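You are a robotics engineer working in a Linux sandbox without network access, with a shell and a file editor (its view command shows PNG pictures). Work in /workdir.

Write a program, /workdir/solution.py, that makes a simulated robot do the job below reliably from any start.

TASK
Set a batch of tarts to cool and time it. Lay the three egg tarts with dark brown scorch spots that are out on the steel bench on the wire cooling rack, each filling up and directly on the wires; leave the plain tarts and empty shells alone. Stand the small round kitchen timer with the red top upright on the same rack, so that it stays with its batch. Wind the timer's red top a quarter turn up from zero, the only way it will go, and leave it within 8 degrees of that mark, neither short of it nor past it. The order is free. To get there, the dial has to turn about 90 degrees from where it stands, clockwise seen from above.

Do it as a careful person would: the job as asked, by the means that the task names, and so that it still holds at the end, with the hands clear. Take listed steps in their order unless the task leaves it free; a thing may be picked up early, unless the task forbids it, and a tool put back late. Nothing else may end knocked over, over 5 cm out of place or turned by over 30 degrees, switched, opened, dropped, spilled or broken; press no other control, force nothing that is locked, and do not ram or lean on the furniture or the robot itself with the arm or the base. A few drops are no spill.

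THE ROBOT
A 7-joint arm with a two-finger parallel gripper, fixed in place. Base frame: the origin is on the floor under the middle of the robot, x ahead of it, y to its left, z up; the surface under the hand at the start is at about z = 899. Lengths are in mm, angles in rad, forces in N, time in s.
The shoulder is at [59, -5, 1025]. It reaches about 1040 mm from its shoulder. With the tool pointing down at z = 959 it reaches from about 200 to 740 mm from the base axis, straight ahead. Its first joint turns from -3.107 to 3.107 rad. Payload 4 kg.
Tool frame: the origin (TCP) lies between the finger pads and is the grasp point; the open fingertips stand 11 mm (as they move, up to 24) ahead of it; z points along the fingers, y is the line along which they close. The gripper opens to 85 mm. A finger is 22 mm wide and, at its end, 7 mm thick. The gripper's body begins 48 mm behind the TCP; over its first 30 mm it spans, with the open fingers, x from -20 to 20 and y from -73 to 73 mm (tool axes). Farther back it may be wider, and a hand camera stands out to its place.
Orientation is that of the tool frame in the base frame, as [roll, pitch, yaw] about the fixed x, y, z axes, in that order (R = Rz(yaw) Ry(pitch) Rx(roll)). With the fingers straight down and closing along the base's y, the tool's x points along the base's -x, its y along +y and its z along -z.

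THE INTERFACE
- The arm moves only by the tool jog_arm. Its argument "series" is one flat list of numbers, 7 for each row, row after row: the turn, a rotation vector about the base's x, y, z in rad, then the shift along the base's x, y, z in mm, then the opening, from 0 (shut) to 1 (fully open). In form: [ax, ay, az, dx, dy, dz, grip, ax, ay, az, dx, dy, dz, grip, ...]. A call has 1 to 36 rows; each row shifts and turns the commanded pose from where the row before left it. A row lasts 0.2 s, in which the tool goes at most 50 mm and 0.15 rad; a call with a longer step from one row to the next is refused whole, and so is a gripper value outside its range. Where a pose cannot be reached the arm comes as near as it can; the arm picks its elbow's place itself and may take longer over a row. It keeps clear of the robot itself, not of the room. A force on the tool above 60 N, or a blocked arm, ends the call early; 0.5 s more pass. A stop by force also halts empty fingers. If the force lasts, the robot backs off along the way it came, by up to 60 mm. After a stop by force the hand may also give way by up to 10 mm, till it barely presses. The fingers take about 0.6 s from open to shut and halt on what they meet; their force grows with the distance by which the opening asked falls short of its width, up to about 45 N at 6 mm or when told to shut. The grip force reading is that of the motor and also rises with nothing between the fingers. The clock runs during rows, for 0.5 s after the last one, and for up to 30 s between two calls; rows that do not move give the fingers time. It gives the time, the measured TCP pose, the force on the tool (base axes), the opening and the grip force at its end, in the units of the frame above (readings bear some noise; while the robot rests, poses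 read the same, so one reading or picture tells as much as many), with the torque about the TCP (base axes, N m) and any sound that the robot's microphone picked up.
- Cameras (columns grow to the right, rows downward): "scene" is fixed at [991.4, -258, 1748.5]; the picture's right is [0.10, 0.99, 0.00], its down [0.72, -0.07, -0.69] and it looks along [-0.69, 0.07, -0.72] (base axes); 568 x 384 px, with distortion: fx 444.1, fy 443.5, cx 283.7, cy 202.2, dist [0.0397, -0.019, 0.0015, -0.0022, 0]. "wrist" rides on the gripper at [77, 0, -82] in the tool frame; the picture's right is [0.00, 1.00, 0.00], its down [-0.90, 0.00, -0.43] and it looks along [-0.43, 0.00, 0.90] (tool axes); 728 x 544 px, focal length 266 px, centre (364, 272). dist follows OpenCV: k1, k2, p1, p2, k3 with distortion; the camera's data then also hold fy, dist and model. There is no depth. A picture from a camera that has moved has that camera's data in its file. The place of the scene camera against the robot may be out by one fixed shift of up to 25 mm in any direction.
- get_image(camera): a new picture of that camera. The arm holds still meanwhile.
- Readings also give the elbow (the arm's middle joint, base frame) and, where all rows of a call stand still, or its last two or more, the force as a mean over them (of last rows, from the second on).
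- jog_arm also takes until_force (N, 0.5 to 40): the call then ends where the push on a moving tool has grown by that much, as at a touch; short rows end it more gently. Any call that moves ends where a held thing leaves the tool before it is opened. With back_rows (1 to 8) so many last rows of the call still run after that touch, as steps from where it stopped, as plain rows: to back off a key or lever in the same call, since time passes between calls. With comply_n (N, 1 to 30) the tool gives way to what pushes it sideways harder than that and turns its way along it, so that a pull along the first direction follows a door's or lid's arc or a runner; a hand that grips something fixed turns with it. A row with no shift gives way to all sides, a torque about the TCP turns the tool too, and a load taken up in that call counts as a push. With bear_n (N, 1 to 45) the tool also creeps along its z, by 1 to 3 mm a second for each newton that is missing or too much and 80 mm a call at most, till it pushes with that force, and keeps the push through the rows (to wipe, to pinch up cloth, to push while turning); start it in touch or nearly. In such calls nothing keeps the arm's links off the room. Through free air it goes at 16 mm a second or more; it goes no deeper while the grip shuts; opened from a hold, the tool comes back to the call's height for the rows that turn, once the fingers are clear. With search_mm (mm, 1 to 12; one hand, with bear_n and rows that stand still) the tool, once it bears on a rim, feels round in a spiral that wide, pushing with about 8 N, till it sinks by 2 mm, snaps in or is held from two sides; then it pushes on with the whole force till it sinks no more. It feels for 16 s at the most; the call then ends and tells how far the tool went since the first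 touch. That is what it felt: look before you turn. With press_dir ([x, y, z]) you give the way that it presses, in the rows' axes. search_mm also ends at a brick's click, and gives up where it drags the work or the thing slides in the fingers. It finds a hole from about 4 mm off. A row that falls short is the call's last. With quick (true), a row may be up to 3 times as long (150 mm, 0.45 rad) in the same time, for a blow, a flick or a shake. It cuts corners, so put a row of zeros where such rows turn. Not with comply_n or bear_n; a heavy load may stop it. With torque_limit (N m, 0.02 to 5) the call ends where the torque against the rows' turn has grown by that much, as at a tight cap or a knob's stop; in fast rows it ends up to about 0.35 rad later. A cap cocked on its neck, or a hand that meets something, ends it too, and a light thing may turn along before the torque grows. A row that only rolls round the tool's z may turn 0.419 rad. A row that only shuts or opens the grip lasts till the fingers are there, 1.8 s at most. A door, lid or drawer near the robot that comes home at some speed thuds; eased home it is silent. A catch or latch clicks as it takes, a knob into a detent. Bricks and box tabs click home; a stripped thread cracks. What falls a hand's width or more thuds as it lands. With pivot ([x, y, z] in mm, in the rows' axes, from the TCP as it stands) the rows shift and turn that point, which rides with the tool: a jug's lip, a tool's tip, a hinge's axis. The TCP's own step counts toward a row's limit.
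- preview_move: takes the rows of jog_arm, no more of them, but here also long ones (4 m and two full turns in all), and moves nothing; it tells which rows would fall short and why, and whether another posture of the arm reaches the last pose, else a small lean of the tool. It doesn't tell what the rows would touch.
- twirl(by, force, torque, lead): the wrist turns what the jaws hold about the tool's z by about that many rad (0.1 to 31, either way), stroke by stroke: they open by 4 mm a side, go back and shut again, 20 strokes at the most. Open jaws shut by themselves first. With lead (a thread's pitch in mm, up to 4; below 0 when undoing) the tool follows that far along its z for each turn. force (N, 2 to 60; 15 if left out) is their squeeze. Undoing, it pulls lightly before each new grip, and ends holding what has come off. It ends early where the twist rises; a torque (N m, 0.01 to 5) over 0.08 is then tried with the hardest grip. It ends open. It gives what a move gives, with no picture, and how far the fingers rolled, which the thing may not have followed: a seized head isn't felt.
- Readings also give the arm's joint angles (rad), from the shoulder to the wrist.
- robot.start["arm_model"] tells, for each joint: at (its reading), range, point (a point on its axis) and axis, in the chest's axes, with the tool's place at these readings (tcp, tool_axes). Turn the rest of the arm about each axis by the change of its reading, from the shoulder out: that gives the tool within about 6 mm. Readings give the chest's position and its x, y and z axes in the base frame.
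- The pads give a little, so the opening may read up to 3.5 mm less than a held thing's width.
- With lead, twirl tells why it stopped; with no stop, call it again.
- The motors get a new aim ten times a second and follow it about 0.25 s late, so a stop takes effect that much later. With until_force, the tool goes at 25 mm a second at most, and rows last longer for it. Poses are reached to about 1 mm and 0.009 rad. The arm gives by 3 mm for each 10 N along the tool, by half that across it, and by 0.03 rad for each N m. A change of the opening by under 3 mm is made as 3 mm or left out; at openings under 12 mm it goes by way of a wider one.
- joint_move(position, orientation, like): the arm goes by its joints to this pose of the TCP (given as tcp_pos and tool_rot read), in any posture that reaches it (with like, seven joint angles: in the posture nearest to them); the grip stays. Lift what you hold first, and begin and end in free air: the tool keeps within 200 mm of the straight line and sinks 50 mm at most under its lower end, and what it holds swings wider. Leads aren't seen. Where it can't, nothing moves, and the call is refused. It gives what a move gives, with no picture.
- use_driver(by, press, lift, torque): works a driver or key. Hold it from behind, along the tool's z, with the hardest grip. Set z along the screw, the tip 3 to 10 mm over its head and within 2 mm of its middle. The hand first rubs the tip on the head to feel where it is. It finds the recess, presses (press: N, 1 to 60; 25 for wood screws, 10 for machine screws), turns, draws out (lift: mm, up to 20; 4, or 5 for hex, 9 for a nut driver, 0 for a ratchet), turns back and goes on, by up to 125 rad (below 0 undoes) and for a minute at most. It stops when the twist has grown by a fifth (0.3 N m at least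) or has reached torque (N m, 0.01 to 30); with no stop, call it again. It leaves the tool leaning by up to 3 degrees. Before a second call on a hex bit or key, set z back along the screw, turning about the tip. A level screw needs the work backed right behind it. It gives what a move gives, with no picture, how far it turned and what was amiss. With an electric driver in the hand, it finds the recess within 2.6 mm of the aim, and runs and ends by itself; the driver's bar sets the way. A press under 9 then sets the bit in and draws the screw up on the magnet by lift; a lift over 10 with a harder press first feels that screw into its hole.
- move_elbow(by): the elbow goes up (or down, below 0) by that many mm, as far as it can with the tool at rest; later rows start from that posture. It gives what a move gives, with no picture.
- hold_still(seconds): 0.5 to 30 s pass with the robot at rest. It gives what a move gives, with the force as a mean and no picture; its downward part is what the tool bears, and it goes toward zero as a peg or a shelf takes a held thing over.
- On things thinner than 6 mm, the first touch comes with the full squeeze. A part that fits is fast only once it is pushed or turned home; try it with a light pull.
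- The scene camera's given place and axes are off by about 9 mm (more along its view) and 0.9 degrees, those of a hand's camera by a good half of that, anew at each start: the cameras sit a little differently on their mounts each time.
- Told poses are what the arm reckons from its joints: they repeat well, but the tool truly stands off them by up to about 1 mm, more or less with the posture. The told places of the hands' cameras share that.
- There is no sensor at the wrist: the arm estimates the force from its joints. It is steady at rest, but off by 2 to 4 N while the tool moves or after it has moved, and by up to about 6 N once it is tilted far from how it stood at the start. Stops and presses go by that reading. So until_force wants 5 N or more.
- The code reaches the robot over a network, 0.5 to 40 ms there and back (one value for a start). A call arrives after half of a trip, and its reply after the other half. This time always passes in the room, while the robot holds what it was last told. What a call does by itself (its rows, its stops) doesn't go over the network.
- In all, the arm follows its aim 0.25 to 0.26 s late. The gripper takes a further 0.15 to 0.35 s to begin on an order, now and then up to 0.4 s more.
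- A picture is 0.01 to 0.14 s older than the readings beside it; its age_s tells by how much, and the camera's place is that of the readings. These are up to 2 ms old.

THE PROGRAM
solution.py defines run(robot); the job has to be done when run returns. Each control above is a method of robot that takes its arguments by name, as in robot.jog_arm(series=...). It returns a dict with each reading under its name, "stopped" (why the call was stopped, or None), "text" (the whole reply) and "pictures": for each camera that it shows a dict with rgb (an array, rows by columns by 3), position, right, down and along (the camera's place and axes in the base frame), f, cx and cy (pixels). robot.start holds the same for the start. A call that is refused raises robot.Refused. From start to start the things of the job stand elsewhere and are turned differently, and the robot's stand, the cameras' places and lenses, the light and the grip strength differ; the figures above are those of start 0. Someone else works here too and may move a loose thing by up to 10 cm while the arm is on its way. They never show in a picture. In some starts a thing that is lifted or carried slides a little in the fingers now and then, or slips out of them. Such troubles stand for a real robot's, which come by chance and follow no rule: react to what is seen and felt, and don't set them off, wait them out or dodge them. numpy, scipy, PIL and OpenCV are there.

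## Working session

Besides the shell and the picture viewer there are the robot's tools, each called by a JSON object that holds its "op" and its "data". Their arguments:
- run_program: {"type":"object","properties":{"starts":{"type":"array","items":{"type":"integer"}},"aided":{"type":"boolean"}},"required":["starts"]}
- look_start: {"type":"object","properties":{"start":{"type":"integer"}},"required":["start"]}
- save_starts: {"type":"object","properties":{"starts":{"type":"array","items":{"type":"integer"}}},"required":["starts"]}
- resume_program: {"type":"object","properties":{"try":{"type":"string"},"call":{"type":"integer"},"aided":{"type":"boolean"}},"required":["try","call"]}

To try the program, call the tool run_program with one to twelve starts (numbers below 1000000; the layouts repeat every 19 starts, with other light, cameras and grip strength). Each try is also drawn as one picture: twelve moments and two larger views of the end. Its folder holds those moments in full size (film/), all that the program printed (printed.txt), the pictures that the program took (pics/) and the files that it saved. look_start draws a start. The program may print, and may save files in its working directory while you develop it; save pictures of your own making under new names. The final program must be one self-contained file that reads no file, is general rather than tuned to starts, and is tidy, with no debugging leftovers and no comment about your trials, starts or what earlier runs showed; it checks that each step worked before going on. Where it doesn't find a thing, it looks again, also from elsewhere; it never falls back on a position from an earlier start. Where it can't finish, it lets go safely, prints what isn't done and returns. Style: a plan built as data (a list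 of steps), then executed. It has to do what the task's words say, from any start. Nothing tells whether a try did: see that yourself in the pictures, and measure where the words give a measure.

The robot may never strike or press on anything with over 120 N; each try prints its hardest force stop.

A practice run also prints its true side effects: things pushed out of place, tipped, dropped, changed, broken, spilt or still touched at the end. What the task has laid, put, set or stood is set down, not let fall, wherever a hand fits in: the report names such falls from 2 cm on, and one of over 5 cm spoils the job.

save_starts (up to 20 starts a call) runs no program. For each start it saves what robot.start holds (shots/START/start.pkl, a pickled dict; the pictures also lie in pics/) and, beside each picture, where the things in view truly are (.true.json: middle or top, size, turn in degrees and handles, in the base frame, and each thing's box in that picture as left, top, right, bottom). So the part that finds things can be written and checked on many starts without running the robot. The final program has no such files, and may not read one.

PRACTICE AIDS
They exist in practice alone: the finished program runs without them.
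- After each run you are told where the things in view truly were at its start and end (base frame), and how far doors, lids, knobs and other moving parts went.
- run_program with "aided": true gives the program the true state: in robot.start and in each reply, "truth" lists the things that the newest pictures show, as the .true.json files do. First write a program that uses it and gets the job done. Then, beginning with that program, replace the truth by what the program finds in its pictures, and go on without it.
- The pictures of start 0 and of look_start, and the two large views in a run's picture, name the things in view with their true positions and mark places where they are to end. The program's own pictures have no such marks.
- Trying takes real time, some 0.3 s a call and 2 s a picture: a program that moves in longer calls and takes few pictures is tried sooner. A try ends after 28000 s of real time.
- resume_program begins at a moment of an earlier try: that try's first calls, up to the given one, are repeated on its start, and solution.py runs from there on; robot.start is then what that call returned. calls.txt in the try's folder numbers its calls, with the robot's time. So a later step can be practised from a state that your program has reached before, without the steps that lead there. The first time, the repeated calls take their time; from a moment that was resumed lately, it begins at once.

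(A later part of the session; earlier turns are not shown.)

View /tmp/m1.png

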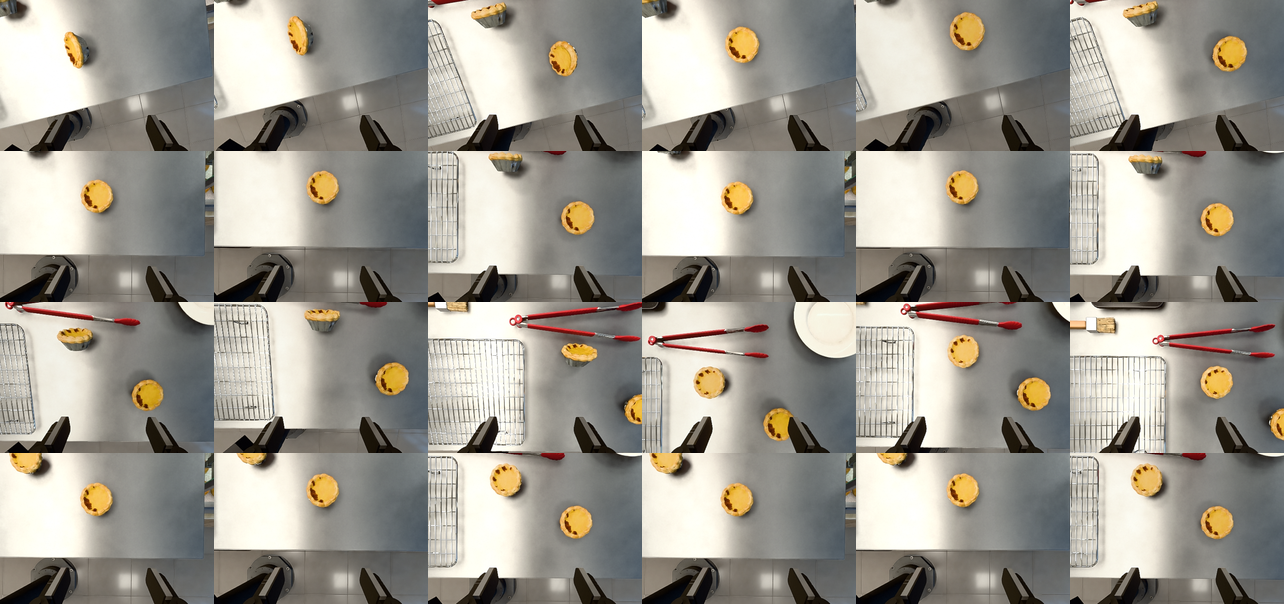

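```bash
cd /workdir && cat dev/build.sh && wc -l dev/p*.py && cat dev/p0_head.py dev/p1_vision.py
```

```text
#!/bin/bash
cd /workdir; cat dev/p0_head.py dev/p1_vision.py dev/p2_move.py dev/p3_job.py > solution.py
[ "$1" = dbg ] && cat dev/dbg.py >> solution.py
python3 -c "import ast;ast.parse(open('solution.py').read())"; wc -l solution.py
  113 dev/p0_head.py
  328 dev/p1_vision.py
  164 dev/p2_move.py
  513 dev/p3_job.py
    6 dev/pv.py
 1124 total
"""Sets three scorched egg tarts and a kitchen timer on the cooling rack and winds the timer.

Lengths are in mm, angles in rad unless a name says degrees. Everything is found with the wrist
camera, whose mount is first calibrated against the robot's own fingers.
"""
import itertools
from dataclasses import dataclass

import cv2
import numpy as np
from scipy import ndimage, optimize
from scipy.spatial.transform import Rotation

UP = np.array([0.0, 0.0, 1.0])

# The robot.
SHOULDER = np.array([60.0, 0.0, 1025.0])
UPPER_ARM, FOREARM = 421.0, 314.0
TOOL_LENGTH = 310.0            # wrist centre to TCP
OPEN = 85.0
NOMINAL_BENCH = 899.0          # good to about 1 cm; the camera refines it

# Outline of an open finger pad as the hand camera sees it: (start, end, outward direction), tool frame.
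PAD_EDGES = [
    ((10.7, 43.0, 8.5), (10.7, 48.0, 8.5), (0, 0, 1)),
    ((4.7, 42.6, 11.5), (-5.3, 42.6, 11.5), (0, -1, 0)),
    ((-11.3, 42.6, 4.0), (-11.3, 42.6, -9.0), (0, -1, 0)),
    ((-11.3, 42.6, -10.0), (-11.3, 42.6, -23.0), (0, -1, 0)),
    ((-11.3, 43.2, -25.2), (-11.3, 45.5, -25.2), (0, 0, -1)),
    ((7.7, 54.7, -3.0), (7.7, 54.7, -19.0), (0, 1, 0)),
]

# The rack.
RACK_HALF = np.array([200.0, 130.0])
RACK_HEIGHT = 18.0

# Places on the rack (along, across), mostly on its far half, which never overhangs the bench.
SLOTS = {
    "tart": [(-118, 55), (118, 55), (-62, -45), (62, -45), (0, -55), (-135, -40), (135, -40)],
    "timer": [(0, 52), (-40, 58), (40, 58)],
}
CARRY_LIFTS = (38.0, 60.0, 92.0)   # foot of a carried thing over the bench: the lowest that is clear

# The timer's dial, in degrees.
QUARTER_TURN = 90.0
DIAL_AIM = QUARTER_TURN + 1.5      # the clockwork runs back by a tenth of a degree each second
DIAL_TOLERANCE = 4.0
DIAL_PLAY, DIAL_SLIP = 3.5, 0.03   # what a stroke loses to the pads and to the body: fixed, and per degree
BEARINGS = np.arange(0, 360, 0.5)
SIDE_HEIGHTS = np.arange(24.0, 47.6, 0.75)


@dataclass(frozen=True)
class Kind:
    """Shape of a round thing; heights count from its foot."""
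    name: str
    radius: float
    height: float
    rings: tuple               # (radius, height) of the circles that span its coloured part
    face: float                # height at which the coloured part is widest
    grasp: float               # height of the TCP when holding it
    opening: float             # opening that holds it

    def shape(self):
        """Points round its coloured part."""
        circle = np.array([heading(angle) for angle in np.linspace(0, 2 * np.pi, 120, endpoint=False)])
        return np.vstack([radius * circle + height * UP for radius, height in self.rings])


TART = Kind("tart", 36.5, 31.0, ((33.1, 27.8), (35.8, 24.8), (34.2, 19.3)), 25.0, 24.0, 58.0)     # squeezed by 5 N
TIMER = Kind("timer", 31.0, 61.0, ((30.5, 49.0), (28.5, 55.3), (19.3, 61.4)), 52.0, 36.0, 50.0)

# A tart that lies on its side: the lean of its axis, and the height of its middle.
TIPPED_LEAN, TIPPED_MIDDLE = np.radians(60), 26.5


def heading(angle):
    return np.array([np.cos(angle), np.sin(angle), 0.0])


def azimuth(point):
    return np.arctan2(point[1] - SHOULDER[1], point[0] - SHOULDER[0])


def wrap(angle):
    return (angle + np.pi) % (2 * np.pi) - np.pi


def flat_distance(a, b):
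    return np.linalg.norm((np.asarray(a) - b)[..., :2], axis=-1)


def tool_axes(yaw, tilt=0.0):
    """Fingers down with the camera on the side of yaw, then swung out that way by tilt."""
    x = np.cos(tilt) * heading(yaw) + np.sin(tilt) * UP
    z = np.sin(tilt) * heading(yaw) - np.cos(tilt) * UP
    return np.column_stack([x, np.cross(z, x), z])


def hand_boxes(gap):
    """The gripper as boxes (low corner, high corner) in the tool frame."""
    half, ahead = gap / 2, min(13.0, 0.33 * (OPEN - gap))
    boxes = [((-20, -36, -78), (20, 36, -48))]
    for side in (-1, 1):
        boxes.append(((-11, side * half, ahead - 28), (11, side * (half + 11), ahead + 11)))
        boxes.append(((-17, side * (half - 6), ahead - 40), (17, side * (half + 28), ahead - 26)))
        boxes.append(((-20, side * 20, -72), (20, side * 73, ahead - 40)))
    return np.array(boxes, float)


def box_points(box, counts=(2, 2, 2)):
    return np.array(list(itertools.product(*(np.linspace(a, b, n) for a, b, n in zip(*box, counts)))))


# ---------------------------------------------------------------------------------------------
# Seeing
# ---------------------------------------------------------------------------------------------

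class View:
    """A wrist picture with the pose of the camera and of the hand."""

    def __init__(self, picture, tcp, axes, gap, mount_shift):
        self.rgb = picture["rgb"].astype(np.float32)
        self.grey = self.rgb.mean(axis=2)
        self.f, self.centre = picture["f"], np.array([picture["cx"], picture["cy"]]) - 0.5
        self.axes = np.column_stack([picture["right"], picture["down"], picture["along"]])
        self.told_origin = np.asarray(picture["position"], float)
        self.tcp, self.tool, self.gap = tcp, axes, gap
        self.set_mount(mount_shift)

    def set_mount(self, shift):
        """Applies the camera's offset from its told place and works out what the hand hides."""
        self.origin = self.told_origin + self.axes @ shift
        free = np.ones(self.grey.shape, np.uint8)
        for box in hand_boxes(self.gap):
            corners = self.project(box_points(box) @ self.tool.T + self.tcp)
            cv2.fillConvexPoly(free, cv2.convexHull(corners.round().astype(np.int32)), 0)
        self.free = cv2.erode(free, np.ones((5, 5), np.uint8), borderValue=0).astype(np.float32)
        self.colour = self._balanced()

    def _balanced(self):
        """The picture with its colour cast taken out, judged by the greyish pixels."""
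        top, low = self.rgb.max(axis=2), self.rgb.min(axis=2)
        greyish = (self.free > 0) & (low > 0.65 * top) & (low > 50) & (top < 245)
        if greyish.sum() < 1000:
            return self.rgb
        cast = np.median(self.rgb[greyish] / self.grey[greyish][:, None], axis=0)
        fade = np.clip((255 - low) / 25, 0, 1)[..., None]      # burnt-out pixels have no cast
        return self.rgb / (1 + (cast - 1) * fade)

    def project(self, points):
        local = (points - self.origin) @ self.axes
        return self.centre + self.f * local[..., :2] / np.maximum(local[..., 2:], 1.0)

    def at(self, image, points):
        """Values of an image of this view at points of the room."""
        return sample(image, self.project(points))


def sample(image, pixels):
    grid = pixels.astype(np.float32).reshape(-1, pixels.shape[-2], 2)
    values = cv2.remap(image, grid, None, cv2.INTER_LINEAR, borderValue=0)
    return values.reshape(pixels.shape[:-1] + image.shape[2:])


def level_grid(centre, half, step, z):
    """A square of level points; the first index runs along x, the second along y."""
    ticks = np.arange(-half, half + step / 2, step)
    x, y = np.meshgrid(centre[0] + ticks, centre[1] + ticks, indexing="ij")
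    return np.stack([x, y, np.full_like(x, z)], axis=-1)


def calibrate_mount(views):
    """Finds the camera's shift (camera axes) that lays the pad outline on the open fingers."""
    view = views[0]
    points, outward = [], []
    for (start, end, out), side in itertools.product(PAD_EDGES, (-1, 1)):
        points.append(np.linspace(start, end, 8) * [1, side, 1])
        outward.append(np.tile(out, (8, 1)) * [1, side, 1])
    origin = np.mean([v.tool.T @ (v.told_origin - v.tcp) for v in views], axis=0)
    axes = np.mean([v.tool.T @ v.axes for v in views], axis=0)
    points, outward = (np.vstack(points) - origin) @ axes, np.vstack(outward) @ axes
    mean = np.mean([v.grey for v in views], axis=0)
    mean = (mean / np.median(mean)).astype(np.float32)

    def contrast(shifts, image, width):
        def pixels(local):
            return view.centre + view.f * local[..., :2] / local[..., 2:]
        local = points - shifts[:, None]
        inner, outer = (sample(image, pixels(local + s * width * outward)) for s in (-1, 1))
        return np.sqrt(np.maximum(outer - inner, 0) + 0.02).mean(axis=1)

    shifts = box_points(((-18, -18, -36), (18, 18, 36)), (25, 25, 37))
    soft = cv2.GaussianBlur(mean, (0, 0), 1.5)
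    shift = shifts[np.argmax(contrast(shifts, soft, 1.2))]
    sharp = cv2.GaussianBlur(mean, (0, 0), 0.7)
    for reach in (3.0, 1.0, 0.3):
        shifts = shift + box_points(((-reach,) * 3, (reach,) * 3), (13, 13, 13))
        shift = shifts[np.argmax(contrast(shifts, sharp, 0.4))]
    return shift


def colour_mask(view, kind):
    """Pixels with the golden colour of a tart, or the red of the timer's top."""
    r, g, b = cv2.split(cv2.GaussianBlur(view.colour, (0, 0), 0.8))
    saturation = (r - np.minimum(g, b)) / (r + 10)
    hue = (g - b) / np.maximum(r - b, 1)
    if kind is TIMER:
        return ((saturation > 0.25) & (hue < 0.33) & (r - g > 25)).astype(np.float32)
    return ((r - b > 0.33 * (r + 10)) & (hue > 0.3) & (hue < 1.15)).astype(np.float32)


def round_patches(view, kind, floor):
    """Rough feet of the round patches in a picture that have the colour and size of a kind."""
    step = 3.0
    grid = level_grid(view.origin, 660, step, floor + kind.face)
    mask, free = view.at(colour_mask(view, kind) * view.free, grid), view.at(view.free, grid)
    radius = np.linalg.norm(level_grid((0, 0), 60, step, 0), axis=-1) / kind.radius

    def share(image, zone):
        return cv2.filter2D(image, -1, (zone / zone.sum()).astype(np.float32))

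    disc, ring = radius < 0.85, (radius > 1.15) & (radius < 1.45)
    score = share(mask, disc) - share(mask, ring) / np.maximum(share(free, ring), 0.3)
    score[share(free, radius < 1.0) < 0.85] = 0
    score = cv2.GaussianBlur(score, (0, 0), 1.5)
    peaks = (score > 0.5) & (score == ndimage.maximum_filter(score, 17))
    return [point - kind.face * UP for point in grid[peaks]]


def fit_outline(view, kind, foot, height_doubt):
    """Fits a thing's shape to its outline. Returns its foot and the share of outline that fits."""
    r, g, b = cv2.split(view.colour)
    chroma = cv2.GaussianBlur(r - (g if kind is TIMER else b), (0, 0), 0.7)
    shape = kind.shape()
    normals = np.array([heading(angle)[:2] for angle in np.linspace(0, 2 * np.pi, 60, endpoint=False)])
    expected, foot = foot[2], np.array(foot, float)
    for window in (10.0, 6.0, 4.0, 3.0):
        rim = shape[np.argmax(view.project(shape + foot) @ normals.T, axis=0)] + foot
        pixels = view.project(rim)
        scale = view.f / ((rim - view.origin) @ view.axes[:, 2]).mean()
        offsets = np.linspace(-1, 1, 41) * max(window * scale, 2.5)
        line = pixels[:, None] + offsets[:, None] * normals[:, None]
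        drop = sample(chroma, line - 0.7 * normals[:, None]) - sample(chroma, line + 0.7 * normals[:, None])
        edge = offsets[np.argmax(drop * np.hanning(61)[10:-10], axis=1)] / scale
        seen = (sample(view.free, line).min(axis=1) > 0.5) & (drop.max(axis=1) > 5)
        if seen.sum() < 12:
            return foot, 0.0
        slopes = np.stack([((view.project(rim + d) - pixels) * normals).sum(axis=1) for d in np.eye(3)], 1) / scale
        change = np.zeros(3)
        for _ in range(6):
            weight = seen / (1 + ((edge - slopes @ change) / (0.25 * window)) ** 2)
            pull = np.array([1e-3, 1e-3, 4.0 / height_doubt ** 2])
            change = np.linalg.solve(slopes.T * weight @ slopes + np.diag(pull),
                                     slopes.T @ (weight * edge) + pull * (expected - foot[2]) * UP)
        foot += change
    return foot, float(np.mean(seen & (np.abs(edge - slopes @ change) < 2.0)))


def scorched_share(view, foot):
    """The share of a tart's top that is far darker and browner than the rest of it."""
    grid = level_grid(foot, 30, 1.0, foot[2] + TART.face)
    inside = (flat_distance(grid, foot) < 29) & (view.at(view.free, grid) > 0.5)
    if inside.sum() < 500:
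        return 0.0
    r, g, b = view.at(view.colour, grid)[inside].T
    return float(np.mean((g < 0.55 * np.median(g)) & (g / (r + 1) < 0.8 * np.median(g / (r + 1)))))


def find_tipped_tart(views, around, support):
    """The middle of a tart that lies on its side near a point, and the way its filling faces; or None."""
    masks = [colour_mask(view, TART) * view.free for view in views]
    shape = TART.shape()[::6] - TART.height / 2 * UP

    def middle(x):
        return np.array([x[0], x[1], support(x) + TIPPED_MIDDLE])

    def mismatch(x):
        points = Rotation.from_rotvec(TIPPED_LEAN * heading(x[2] / 30 + np.pi / 2)).apply(shape) + middle(x)
        shared, joint = 0.0, 1.0
        for view, mask in zip(views, masks):
            hull = cv2.convexHull((16 * view.project(points)).astype(np.int32))
            inside = cv2.fillConvexPoly(np.zeros(mask.shape, np.uint8), hull, 1, shift=4)
            near = cv2.polylines(inside.copy(), [hull], True, 1, 24, shift=4)
            shared += mask[inside > 0].sum()
            joint += view.free[inside > 0].sum() + mask[near > inside].sum()
        return 1 - shared / joint

    grid = level_grid(around, 170, 3.0, support(around) + TIPPED_MIDDLE + 5)
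    golden = cv2.GaussianBlur(np.mean([v.at(m, grid) for v, m in zip(views, masks)], axis=0), (0, 0), 5)
    patches = grid[(golden > 0.3) & (golden == ndimage.maximum_filter(golden, 21))]
    fits = []
    for patch in sorted(patches, key=lambda point: flat_distance(point, around))[:4]:
        guesses = [np.append((patch - 9 * heading(yaw))[:2], 30 * yaw) for yaw in np.arange(16) * np.pi / 8]
        for guess in sorted(guesses, key=mismatch)[:3]:
            simplex = guess + np.vstack([np.zeros(3), 5 * np.eye(3)])
            fits.append(optimize.minimize(mismatch, guess, method="Nelder-Mead",
                                          options={"initial_simplex": simplex, "maxfev": 50}))
    best = min(fits, key=lambda fit: fit.fun, default=None)
    return (middle(best.x), best.x[2] / 30) if best is not None and best.fun < 0.3 else None


@dataclass
class Rack:
    """Middle of the rack's top, and the direction across it that leads away from the robot."""
    centre: np.ndarray
    yaw: float

    def point(self, along, across):
        return self.centre + along * heading(self.yaw + np.pi / 2) + across * heading(self.yaw)

    def margin(self, points):
        """How far points lie inside the rack's frame."""
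        axes = np.column_stack([heading(self.yaw + np.pi / 2), heading(self.yaw)])
        return (RACK_HALF - np.abs((points - self.centre) @ axes)).min(axis=-1)


def sharp_cells(view, grid):
    """The cells of a level grid that a picture shows, and shows finely enough to tell wires."""
    rays = grid - view.origin
    cell_per_pixel = np.abs(rays @ view.axes[:, 2]) ** 1.5 / np.sqrt(np.abs(rays[..., 2])) / view.f
    return (view.at(view.free, grid) > 0.99) & (cell_per_pixel < 2.3)


def wire_evidence(views, grid):
    """Per cell of a 2 mm grid: above 0 where there is fine texture, below 0 where it is smooth."""
    total, count = np.zeros(grid.shape[:2], np.float32), np.zeros(grid.shape[:2], np.float32)
    for view in views:
        grey = view.at(cv2.GaussianBlur(view.grey, (0, 0), 0.6), grid)
        local = cv2.GaussianBlur(grey, (0, 0), 1.8)
        detail = cv2.GaussianBlur(np.abs(grey - local) / (local + 30), (0, 0), 1.8)
        coloured = view.at(colour_mask(view, TART) + colour_mask(view, TIMER), grid) > 0.2
        seen = ndimage.minimum_filter(sharp_cells(view, grid) & ~coloured, 7) & (local < 250)
        total += seen * np.clip(np.log((detail + 1e-4) / 0.016), -1, 1)
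        count += seen
    return total / np.maximum(count, 1)


def find_rack(views, around, half, known=None):
    """The rack's pose where a frame of its size holds the most wire texture, or None.

    A pose that is known already is kept unless the pictures clearly speak against it."""
    grid = level_grid(around, half, 2.0, around[2])
    evidence = wire_evidence(views, grid)
    coarse = cv2.blur(evidence, (3, 3))[::3, ::3]
    middle = (len(coarse) - 1) / 2

    def worth(rack):
        return float((evidence * np.clip(rack.margin(grid) / 2 + 0.5, 0, 1)).sum()) / RACK_HALF.prod()

    best, found = -np.inf, None
    for yaw in np.radians(np.arange(0, 180, 2.0)):
        turn = np.array([[np.cos(yaw), -np.sin(yaw)], [np.sin(yaw), np.cos(yaw)]])
        turned = ndimage.affine_transform(coarse, turn, middle - turn @ [middle, middle], order=1)
        score = ndimage.uniform_filter(turned, (RACK_HALF[::-1] / 3).round().astype(int), mode="constant")
        cell = np.unravel_index(np.argmax(score), score.shape)
        if score[cell] > best:
            offset = 6.0 * turn @ (np.array(cell) - middle)
            best, found = score[cell], Rack(around + np.append(offset, 0), yaw)
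    found.yaw += np.pi * (np.cos(found.yaw - azimuth(found.centre)) < 0)

    def nudged(x):
        return Rack(found.centre + [x[0], x[1], 0], wrap(found.yaw + x[2] / 200))

    start = np.vstack([np.zeros(3), 5 * np.eye(3)])
    found = nudged(optimize.minimize(lambda x: -worth(nudged(x)), start[0], method="Nelder-Mead",
                                     options={"initial_simplex": start, "xatol": 0.5, "maxfev": 80}).x)
    if known is not None and worth(found) < worth(known) + 0.04:
        return known
    return found if worth(found) > 0.15 else None


def rack_has_moved(view, rack):
    """Whether a close view shows bare bench inside the rack's frame, or wires outside it."""
    grid = level_grid(rack.centre, 290, 2.0, rack.centre[2])
    evidence, margin = wire_evidence([view], grid), rack.margin(grid)
    bare = 4.0 * np.sum((evidence < 0) & (margin > 12))
    stray = 4.0 * np.sum((evidence > 0) & (margin < -12) & (margin > -45))
    return bare > 1800 or stray > 4000


def bench_direction(views, rack):
    """The direction from the bench's front to its back, from the straight edges in view."""
    grid = level_grid(rack.centre, 700, 2.5, rack.centre[2])
    votes = np.zeros(90)
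    for view in views:
        grey = cv2.GaussianBlur(view.at(view.grey, grid), (0, 0), 1.5)
        gx, gy = np.gradient(grey)
        use = ndimage.minimum_filter(sharp_cells(view, grid), 11) & (rack.margin(grid) < -15)
        use &= (flat_distance(grid, SHOULDER) > 300) & (np.hypot(gx, gy) > 2.5)
        votes += np.bincount(np.degrees(np.arctan2(gy, gx)[use]).round().astype(int) % 90, minlength=90)
    angle = np.radians(np.argmax(ndimage.gaussian_filter1d(votes, 1.5, mode="wrap")))
    return rack.yaw + wrap(4 * (angle - rack.yaw)) / 4


def clutter_points(view, around, floor):
    """Places near a point where something coloured lies: tongs, a board, a brush, food."""
    grid = level_grid(around, 120, 4.0, floor + 18)
    mask = (colour_mask(view, TART) + colour_mask(view, TIMER)) * view.free
    return grid[view.at(mask, grid) > 0.5]


def unwrap_side(view, foot):
    """The timer's side as a strip (height by bearing), and how squarely each bearing is seen."""
    bearing, height = np.meshgrid(np.radians(BEARINGS), SIDE_HEIGHTS)
    points = foot + np.stack([30.8 * np.cos(bearing), 30.8 * np.sin(bearing), height], axis=-1)
    facing = np.cos(bearing[0] - np.arctan2(*(view.origin - foot)[1::-1]))
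    weight = np.maximum(facing - 0.62, 0) * (view.at(view.free, points).min(axis=0) > 0.5)
    return view.at(view.colour, points), weight


def read_side(views, feet):
    """The pattern of the timer's scale and its weights, by bearing from the red index line.

    Also gives the bearing of that line in degrees. None if the line is not in the pictures."""
    pattern, redness, weights = 0.0, 0.0, 1e-6
    for view, foot in zip(views, feet):
        strip, weight = unwrap_side(view, foot)
        band = strip[SIDE_HEIGHTS > 35].mean(axis=2)
        shade = ndimage.gaussian_filter1d(band, 14, axis=1, mode="wrap")
        pattern = pattern + weight ** 2 * np.clip((band - shade) / (shade + 10), -0.5, 0.2)
        r, g, b = strip[SIDE_HEIGHTS < 31].mean(axis=0).T
        red = (r - g - 0.5 * np.abs(g - b)) / (r + g + 30)
        redness = redness + weight ** 2 * (red - ndimage.median_filter(red, 61, mode="wrap"))
        weights = weights + weight ** 2
    redness = ndimage.gaussian_filter1d(redness / weights * (weights > 0.002), 3, mode="wrap")
    index = int(np.argmax(redness))
    if redness[index] < 0.04:
        return None
    return np.roll(pattern / weights, -index, axis=1), np.roll(np.sqrt(weights), -index), BEARINGS[index]


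def dial_turn(before, after):
    """Degrees by which the scale has gone clockwise past the index line, and how well it matches."""
    turns, matches = np.arange(-20, 360), []
    for turn in turns:
        pattern, weight = np.roll(before[0], -turn, axis=1), np.roll(before[1], -turn) * after[1]
        power = np.sqrt((weight * pattern ** 2).sum() * (weight * after[0] ** 2).sum())
        matches.append((weight * pattern * after[0]).sum() / (power + 1e-9))
    return turns[np.argmax(matches)] * BEARINGS[1], max(matches)
```

```bash
cd /workdir && cat dev/p2_move.py && cat dev/dbg.py && cat dev/ld.py && tail -40 solution.py
```

```text
# ---------------------------------------------------------------------------------------------
# Moving
# ---------------------------------------------------------------------------------------------

class Trouble(Exception):
    """A step did not work out this time."""


@dataclass
class Pose:
    position: np.ndarray
    yaw: float
    tilt: float = 0.0

    @property
    def axes(self):
        return tool_axes(self.yaw, self.tilt)

    @property
    def twist(self):
        """Yaw against the arm's own direction; the last joint cannot pass half a turn of it."""
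        return wrap(self.yaw - azimuth(self.position))

    def shifted(self, by):
        return Pose(self.position + by, self.yaw, self.tilt)

    def backed(self, distance):
        return self.shifted(-distance * self.axes[:, 2])

    def strain(self):
        """How far the wrist would lie outside its comfortable range, or be so straight that it flips."""
        tool = self.axes[:, 2]
        wrist = self.position - TOOL_LENGTH * tool - SHOULDER
        reach, out, bearing = np.linalg.norm(wrist), np.linalg.norm(wrist[:2]), np.arctan2(wrist[1], wrist[0])
        corner = np.arccos(np.clip((FOREARM ** 2 + reach ** 2 - UPPER_ARM ** 2) / (2 * FOREARM * reach), -1, 1))
        slope = np.arctan2(wrist[2], out) - corner
        bent_down = tool @ (np.sin(slope) * heading(bearing) - np.cos(slope) * UP)
        bend = np.hypot(max(bent_down, 0.0), tool @ heading(bearing + np.pi / 2))
        return max(0.0, reach - 705, 250 - out, 60 * (0.3 - bend))


def around_base(angle, radius, z, twist, tilt):
    position = np.append(SHOULDER[:2], z) + radius * heading(angle)
    return Pose(position, angle + twist, tilt)


def polar(pose):
    return np.array([azimuth(pose.position), flat_distance(pose.position, SHOULDER), pose.position[2],
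                     pose.twist, pose.tilt])


class Arm:
    """The robot's controls, in terms of poses."""

    def __init__(self, robot):
        self.robot, self.opening = robot, OPEN
        self.read(robot.start)

    def read(self, reply):
        self.tcp = np.array(reply["tcp_pos"], float)
        self.axes = Rotation.from_euler("xyz", reply["tool_rot"]).as_matrix()
        self.gap, self.squeeze = reply["finger_gap"], reply["grasp_force"]
        self.joints, self.clock = np.array(reply["joint angles"], float), reply["t"]
        return reply["stopped"]

    @property
    def pose(self):
        yaw = np.arctan2(self.axes[0, 1], -self.axes[1, 1])
        return Pose(self.tcp, yaw, np.arcsin(np.clip(self.axes[2, 0], -1, 1)))

    def jog(self, rows, **options):
        """Runs rows of turn and shift. Returns why they were stopped, or None."""
        for first in range(0, len(rows), 36):
            series = [float(v) for row in rows[first:first + 36] for v in (*row, self.opening / OPEN)]
            stopped = self.read(self.robot.jog_arm(series=series, **options))
            if stopped:
                return stopped
        return None

    def try_path(self, poses, step, **options):
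        rows, position, axes = [], self.tcp, self.axes
        for pose in poses:
            turn, shift = Rotation.from_matrix(pose.axes @ axes.T).as_rotvec(), pose.position - position
            count = int(max(np.linalg.norm(shift) / step, np.linalg.norm(turn) * 300 / step)) + 1
            rows += [np.concatenate([turn, shift]) / count] * count
            position, axes = pose.position, pose.axes
        return self.jog(rows, **options)

    def follow(self, poses, step=40.0, **options):
        stopped = self.try_path(poses, step, **options)
        if stopped:
            raise Trouble(stopped)
        if np.linalg.norm(self.tcp - poses[-1].position) > 15:
            raise Trouble("the arm fell short of its goal")

    def feel(self, poses, force):
        """Follows poses slowly and gives up at a touch. The force is a rough estimate: one stop proves none."""
        if self.try_path(poses, 5.0, until_force=force):
            self.follow(poses[-1:], 4.0, until_force=force)

    def travel(self, goal, safe_z):
        """Takes the empty hand to a pose; longer ways go high and close round the base."""
        stops = [polar(self.pose), polar(goal)]
        if flat_distance(self.tcp, goal.position) > 160:
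            stops[1:1] = [np.array([a, min(r, 500), max(z, safe_z), *rest]) for a, r, z, *rest in stops]
        path = []
        for start, end in zip(stops, stops[1:]):
            count = int(np.abs((end - start) * [500, 1, 1, 300, 300]).max() / 30) + 1
            path += [around_base(*values) for values in np.linspace(start, end, count + 1)[1:]]
        self.follow(path, step=44.0)

    def unfold(self, goal):
        """Goes to a pose high over the bench in a plain elbow-up posture."""
        if abs(goal.position[2] - self.tcp[2]) > 10:
            self.follow([self.pose.shifted((goal.position[2] - self.tcp[2]) * UP)])
        posture = [azimuth(goal.position), 0.3, 0.0, 1.3, 0.0, 1.5, goal.twist]
        try:
            self.read(self.robot.joint_move(
                position=goal.position.tolist(), like=[float(q) for q in posture],
                orientation=Rotation.from_matrix(goal.axes).as_euler("xyz").tolist()))
        except self.robot.Refused:
            self.travel(goal, goal.position[2])

    def relax(self):
        """High over the bench: takes the elbow back up if it has wandered to one side."""
        if abs(self.joints[2]) > 0.6:
            self.unfold(self.pose)

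    def grip(self, opening):
        self.opening = opening
        self.jog([np.zeros(6)])
        self.settle()

    def settle(self):
        """Lets the fingers come to rest. On soft things they hunt a little, which draws a call out."""
        for _ in range(6):
            began = self.clock
            if not self.jog([np.zeros(6)]) and self.clock - began < 0.95:
                return


# ---------------------------------------------------------------------------------------------
# Keeping clear
# ---------------------------------------------------------------------------------------------

def hand_points(gap):
    """Points on the gripper, its camera and the wrist, in the tool frame."""
    boxes = list(hand_boxes(gap)) + [((62, -48, -112), (92, 48, -75)), ((-40, -40, -170), (40, 40, -80))]
    return np.vstack([box_points(box, (3, 3, 3)) for box in boxes])


def clearance(points, posts):
    """Least distance between points and upright cylinders given as rows of x, y, top, radius."""
    if not len(posts):
        return np.inf
    sideways = flat_distance(points[:, None], posts[:, :3]) - posts[:, 3]
    return float(np.maximum(sideways, points[:, None, 2] - posts[:, 2]).min())


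def crowding(room, wanted):
    """Cost of having less room than wanted."""
    return 0.25 * max(0.0, wanted - room) ** 2


# ---- development instrumentation ----
import pickle as _pk, time as _tm
np.set_printoptions(precision=1, suppress=True, linewidth=170)
_LOG=[]; _CALLS=[]; _run=run; _TR=[None]
import builtins as _bi
_DF=[None]; _T=[0.0]
def print(*a):
    if _DF[0] is None: _DF[0]=open('dbg.txt','w')
    _bi.print('%6.1f'%_T[0],*a,file=_DF[0]); _DF[0].flush()
    if not str(a[0]).startswith('   ') and not str(a[0]).endswith(': done'): _bi.print(*a)
def _fmt(x):
    if isinstance(x,Thing): return f"{x.kind.name}{x.foot}"
    if isinstance(x,Pose): return f"P{x.position} y{np.degrees(x.yaw):.0f} t{np.degrees(x.tilt):.0f} s{x.strain():.0f}"
    if isinstance(x,Rack): return f"R{x.centre} {np.degrees(x.yaw):.1f}"
    if isinstance(x,Kind): return x.name
    if isinstance(x,View): return 'V'
    if isinstance(x,np.ndarray): return str(x) if x.size<5 else 'A'
    if isinstance(x,(list,tuple)):
        if len(x)>5 and isinstance(x[0],Pose): return f"path{len(x)} zmax{max(p.position[2] for p in x)-min(p.position[2] for p in x):.0f}"
        return '('+', '.join(_fmt(v) for v in x[:6])+')'
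    if isinstance(x,(float,np.floating)): return f"{x:.2f}"
    return str(x)
def _wrap(owner,name,extra=None,args=True):
    f=owner[name] if isinstance(owner,dict) else getattr(owner,name)
    def g(*a,**k):
        r=f(*a,**k); print('   .',name,_fmt([v for v in a if not isinstance(v,(Job,Arm))]) if args else '','->',_fmt(r),extra(a[0]) if extra else ''); return r
    if isinstance(owner,dict): owner[name]=g
    else: setattr(owner,name,g)
for n in ('calibrate_mount','find_rack','bench_direction','dial_turn','read_side','rack_has_moved','find_tipped_tart'): _wrap(globals(),n,args=False)
for n in ('line_up','choose_way','turn_dial'): _wrap(Job,n,lambda j:f'bench {j.bench:.1f}')
for n in ('survey','inspect_rack'): _wrap(Job,n,lambda j:_fmt(j.things))
_wrap(Arm,'grip',lambda a:f'gap {a.gap} sq {a.squeeze} at {a.tcp}')
_fo=fit_outline
def fit_outline(v,k,f,h):
    r=_fo(v,k,f,h)
    if h<5: print('   . fit',k.name,r[0]-f,'q%.2f'%r[1])
    return r
_rd=Arm.read
def _read(self,reply):
    s=_rd(self,reply); self.t=_T[0]=reply['t']
    if s: print('   ! t',reply['t'],s[:60],self.tcp,reply['contact_force'],'gap',self.gap,'sq',self.squeeze)
    _CALLS.append({k:v for k,v in reply.items() if k not in ('pictures','arm_model')})
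    for l in reply['text'].split('\n'):
        if 'short' in l or 'reach' in l or 'sound' in l or 'heard' in l: print('   ? ',l[:200], reply['joint angles'])
    return s
Arm.read=_read
_sn=Job.snap
def _snap(self):
    v=_sn(self); _LOG.append(dict(t=self.arm.t,p=v.tcp,R=v.tool,gap=v.gap,origin=v.told_origin,bench=self.bench,mount=self.mount)); return v
Job.snap=_snap
def run(robot):
    t=_tm.process_time()
    try: _run(robot)
    finally:
        _pk.dump(_LOG,open('views.pkl','wb')); _pk.dump(_CALLS,open('calls.pkl','wb')); print('   . cpu %.0f s, pictures %d'%(_tm.process_time()-t,len(_LOG)))
        J=np.array([c['joint angles'] for c in _CALLS[3:]]); print('J |q3| %.2f |q5| %.2f q6 %.2f..%.2f |q7| %.2f q4 %.2f'%(abs(J[:,2]).max(),abs(J[:,4]).max(),J[:,5].min(),J[:,5].max(),abs(J[:,6]).max(),J[:,3].max()))
import sys,glob,json,pickle,re,numpy as np
from PIL import Image
sys.path.insert(0,'/workdir')
src=''.join(open(f'/workdir/dev/{p}.py').read() for p in ('p0_head','p1_vision','p2_move','p3_job'))
import types
S=types.ModuleType('S'); sys.modules['S']=S; exec(compile(src,'sol','exec'),S.__dict__)
np.set_printoptions(precision=1,suppress=True,linewidth=180)
def views(run,sel=None):
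    L=pickle.load(open(f'/workdir/runs/{run}/views.pkl','rb'))
    F=sorted(f for f in glob.glob(f'/workdir/runs/{run}/pics/*_wrist.png') if not f.endswith('000_wrist.png'))
    mount=next((l['mount'] for l in L if l['mount'] is not None),np.zeros(3))
    for i,(l,f) in enumerate(zip(L,F)):
        if sel and not sel(i,l): continue
        j=json.load(open(f[:-4]+'.json')); j['rgb']=np.array(Image.open(f).convert('RGB'))
        v=S.View(j,l['p'],l['R'],l['gap'],mount); v.file=f; v.i=i; v.t=l['t']; v.bench=l['bench']
        yield v
def first_rack(run):
    f=glob.glob(f'/workdir/runs/{run}/dbg.txt')+glob.glob(f'/workdir/runs/{run}/printed.txt')
    m=re.search(r'find_rack  -> R\[(.*?)\] (\S+)',open(f[0]).read())
    return S.Rack(np.array(m.group(1).split(),float),np.radians(float(m.group(2))))
    def g(*a,**k):
        r=f(*a,**k); print('   .',name,_fmt([v for v in a if not isinstance(v,(Job,Arm))]) if args else '','->',_fmt(r),extra(a[0]) if extra else ''); return r
    if isinstance(owner,dict): owner[name]=g
    else: setattr(owner,name,g)
for n in ('calibrate_mount','find_rack','bench_direction','dial_turn','read_side','rack_has_moved','find_tipped_tart'): _wrap(globals(),n,args=False)
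for n in ('line_up','choose_way','turn_dial'): _wrap(Job,n,lambda j:f'bench {j.bench:.1f}')
for n in ('survey','inspect_rack'): _wrap(Job,n,lambda j:_fmt(j.things))
_wrap(Arm,'grip',lambda a:f'gap {a.gap} sq {a.squeeze} at {a.tcp}')
_fo=fit_outline
def fit_outline(v,k,f,h):
    r=_fo(v,k,f,h)
    if h<5: print('   . fit',k.name,r[0]-f,'q%.2f'%r[1])
    return r
_rd=Arm.read
def _read(self,reply):
    s=_rd(self,reply); self.t=_T[0]=reply['t']
    if s: print('   ! t',reply['t'],s[:60],self.tcp,reply['contact_force'],'gap',self.gap,'sq',self.squeeze)
    _CALLS.append({k:v for k,v in reply.items() if k not in ('pictures','arm_model')})
    for l in reply['text'].split('\n'):
        if 'short' in l or 'reach' in l or 'sound' in l or 'heard' in l: print('   ? ',l[:200], reply['joint angles'])
    return s
Arm.read=_read
_sn=Job.snap
def _snap(self):
    v=_sn(self); _LOG.append(dict(t=self.arm.t,p=v.tcp,R=v.tool,gap=v.gap,origin=v.told_origin,bench=self.bench,mount=self.mount)); return v
Job.snap=_snap
def run(robot):
    t=_tm.process_time()
    try: _run(robot)
    finally:
        _pk.dump(_LOG,open('views.pkl','wb')); _pk.dump(_CALLS,open('calls.pkl','wb')); print('   . cpu %.0f s, pictures %d'%(_tm.process_time()-t,len(_LOG)))
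        J=np.array([c['joint angles'] for c in _CALLS[3:]]); print('J |q3| %.2f |q5| %.2f q6 %.2f..%.2f |q7| %.2f q4 %.2f'%(abs(J[:,2]).max(),abs(J[:,4]).max(),J[:,5].min(),J[:,5].max(),abs(J[:,6]).max(),J[:,3].max()))

def _run(robot):
    job=Job(robot); job.mount=np.array([-3.2,-5.6,-5.0]); job.bench=896.; job.bench_weight=3.
    job.rack=Rack(np.array([369.8,-367.4,914.]),np.radians(-39.1)); job.inward=-0.68; job.open_depth=job.rack.centre@heading(job.inward)+150
    job.things=[Thing(TIMER,np.array([851.9,-117.1,896.]),500),Thing(TART,np.array([487.,-311,914.]),350)]
    job.all_found=lambda:True
    for p in ([59.6,-702.9,958.],[221.3,-648.4,958.]):
        job.lost_at=np.array(p); job.search(); print('things',_fmt(job.things))
```

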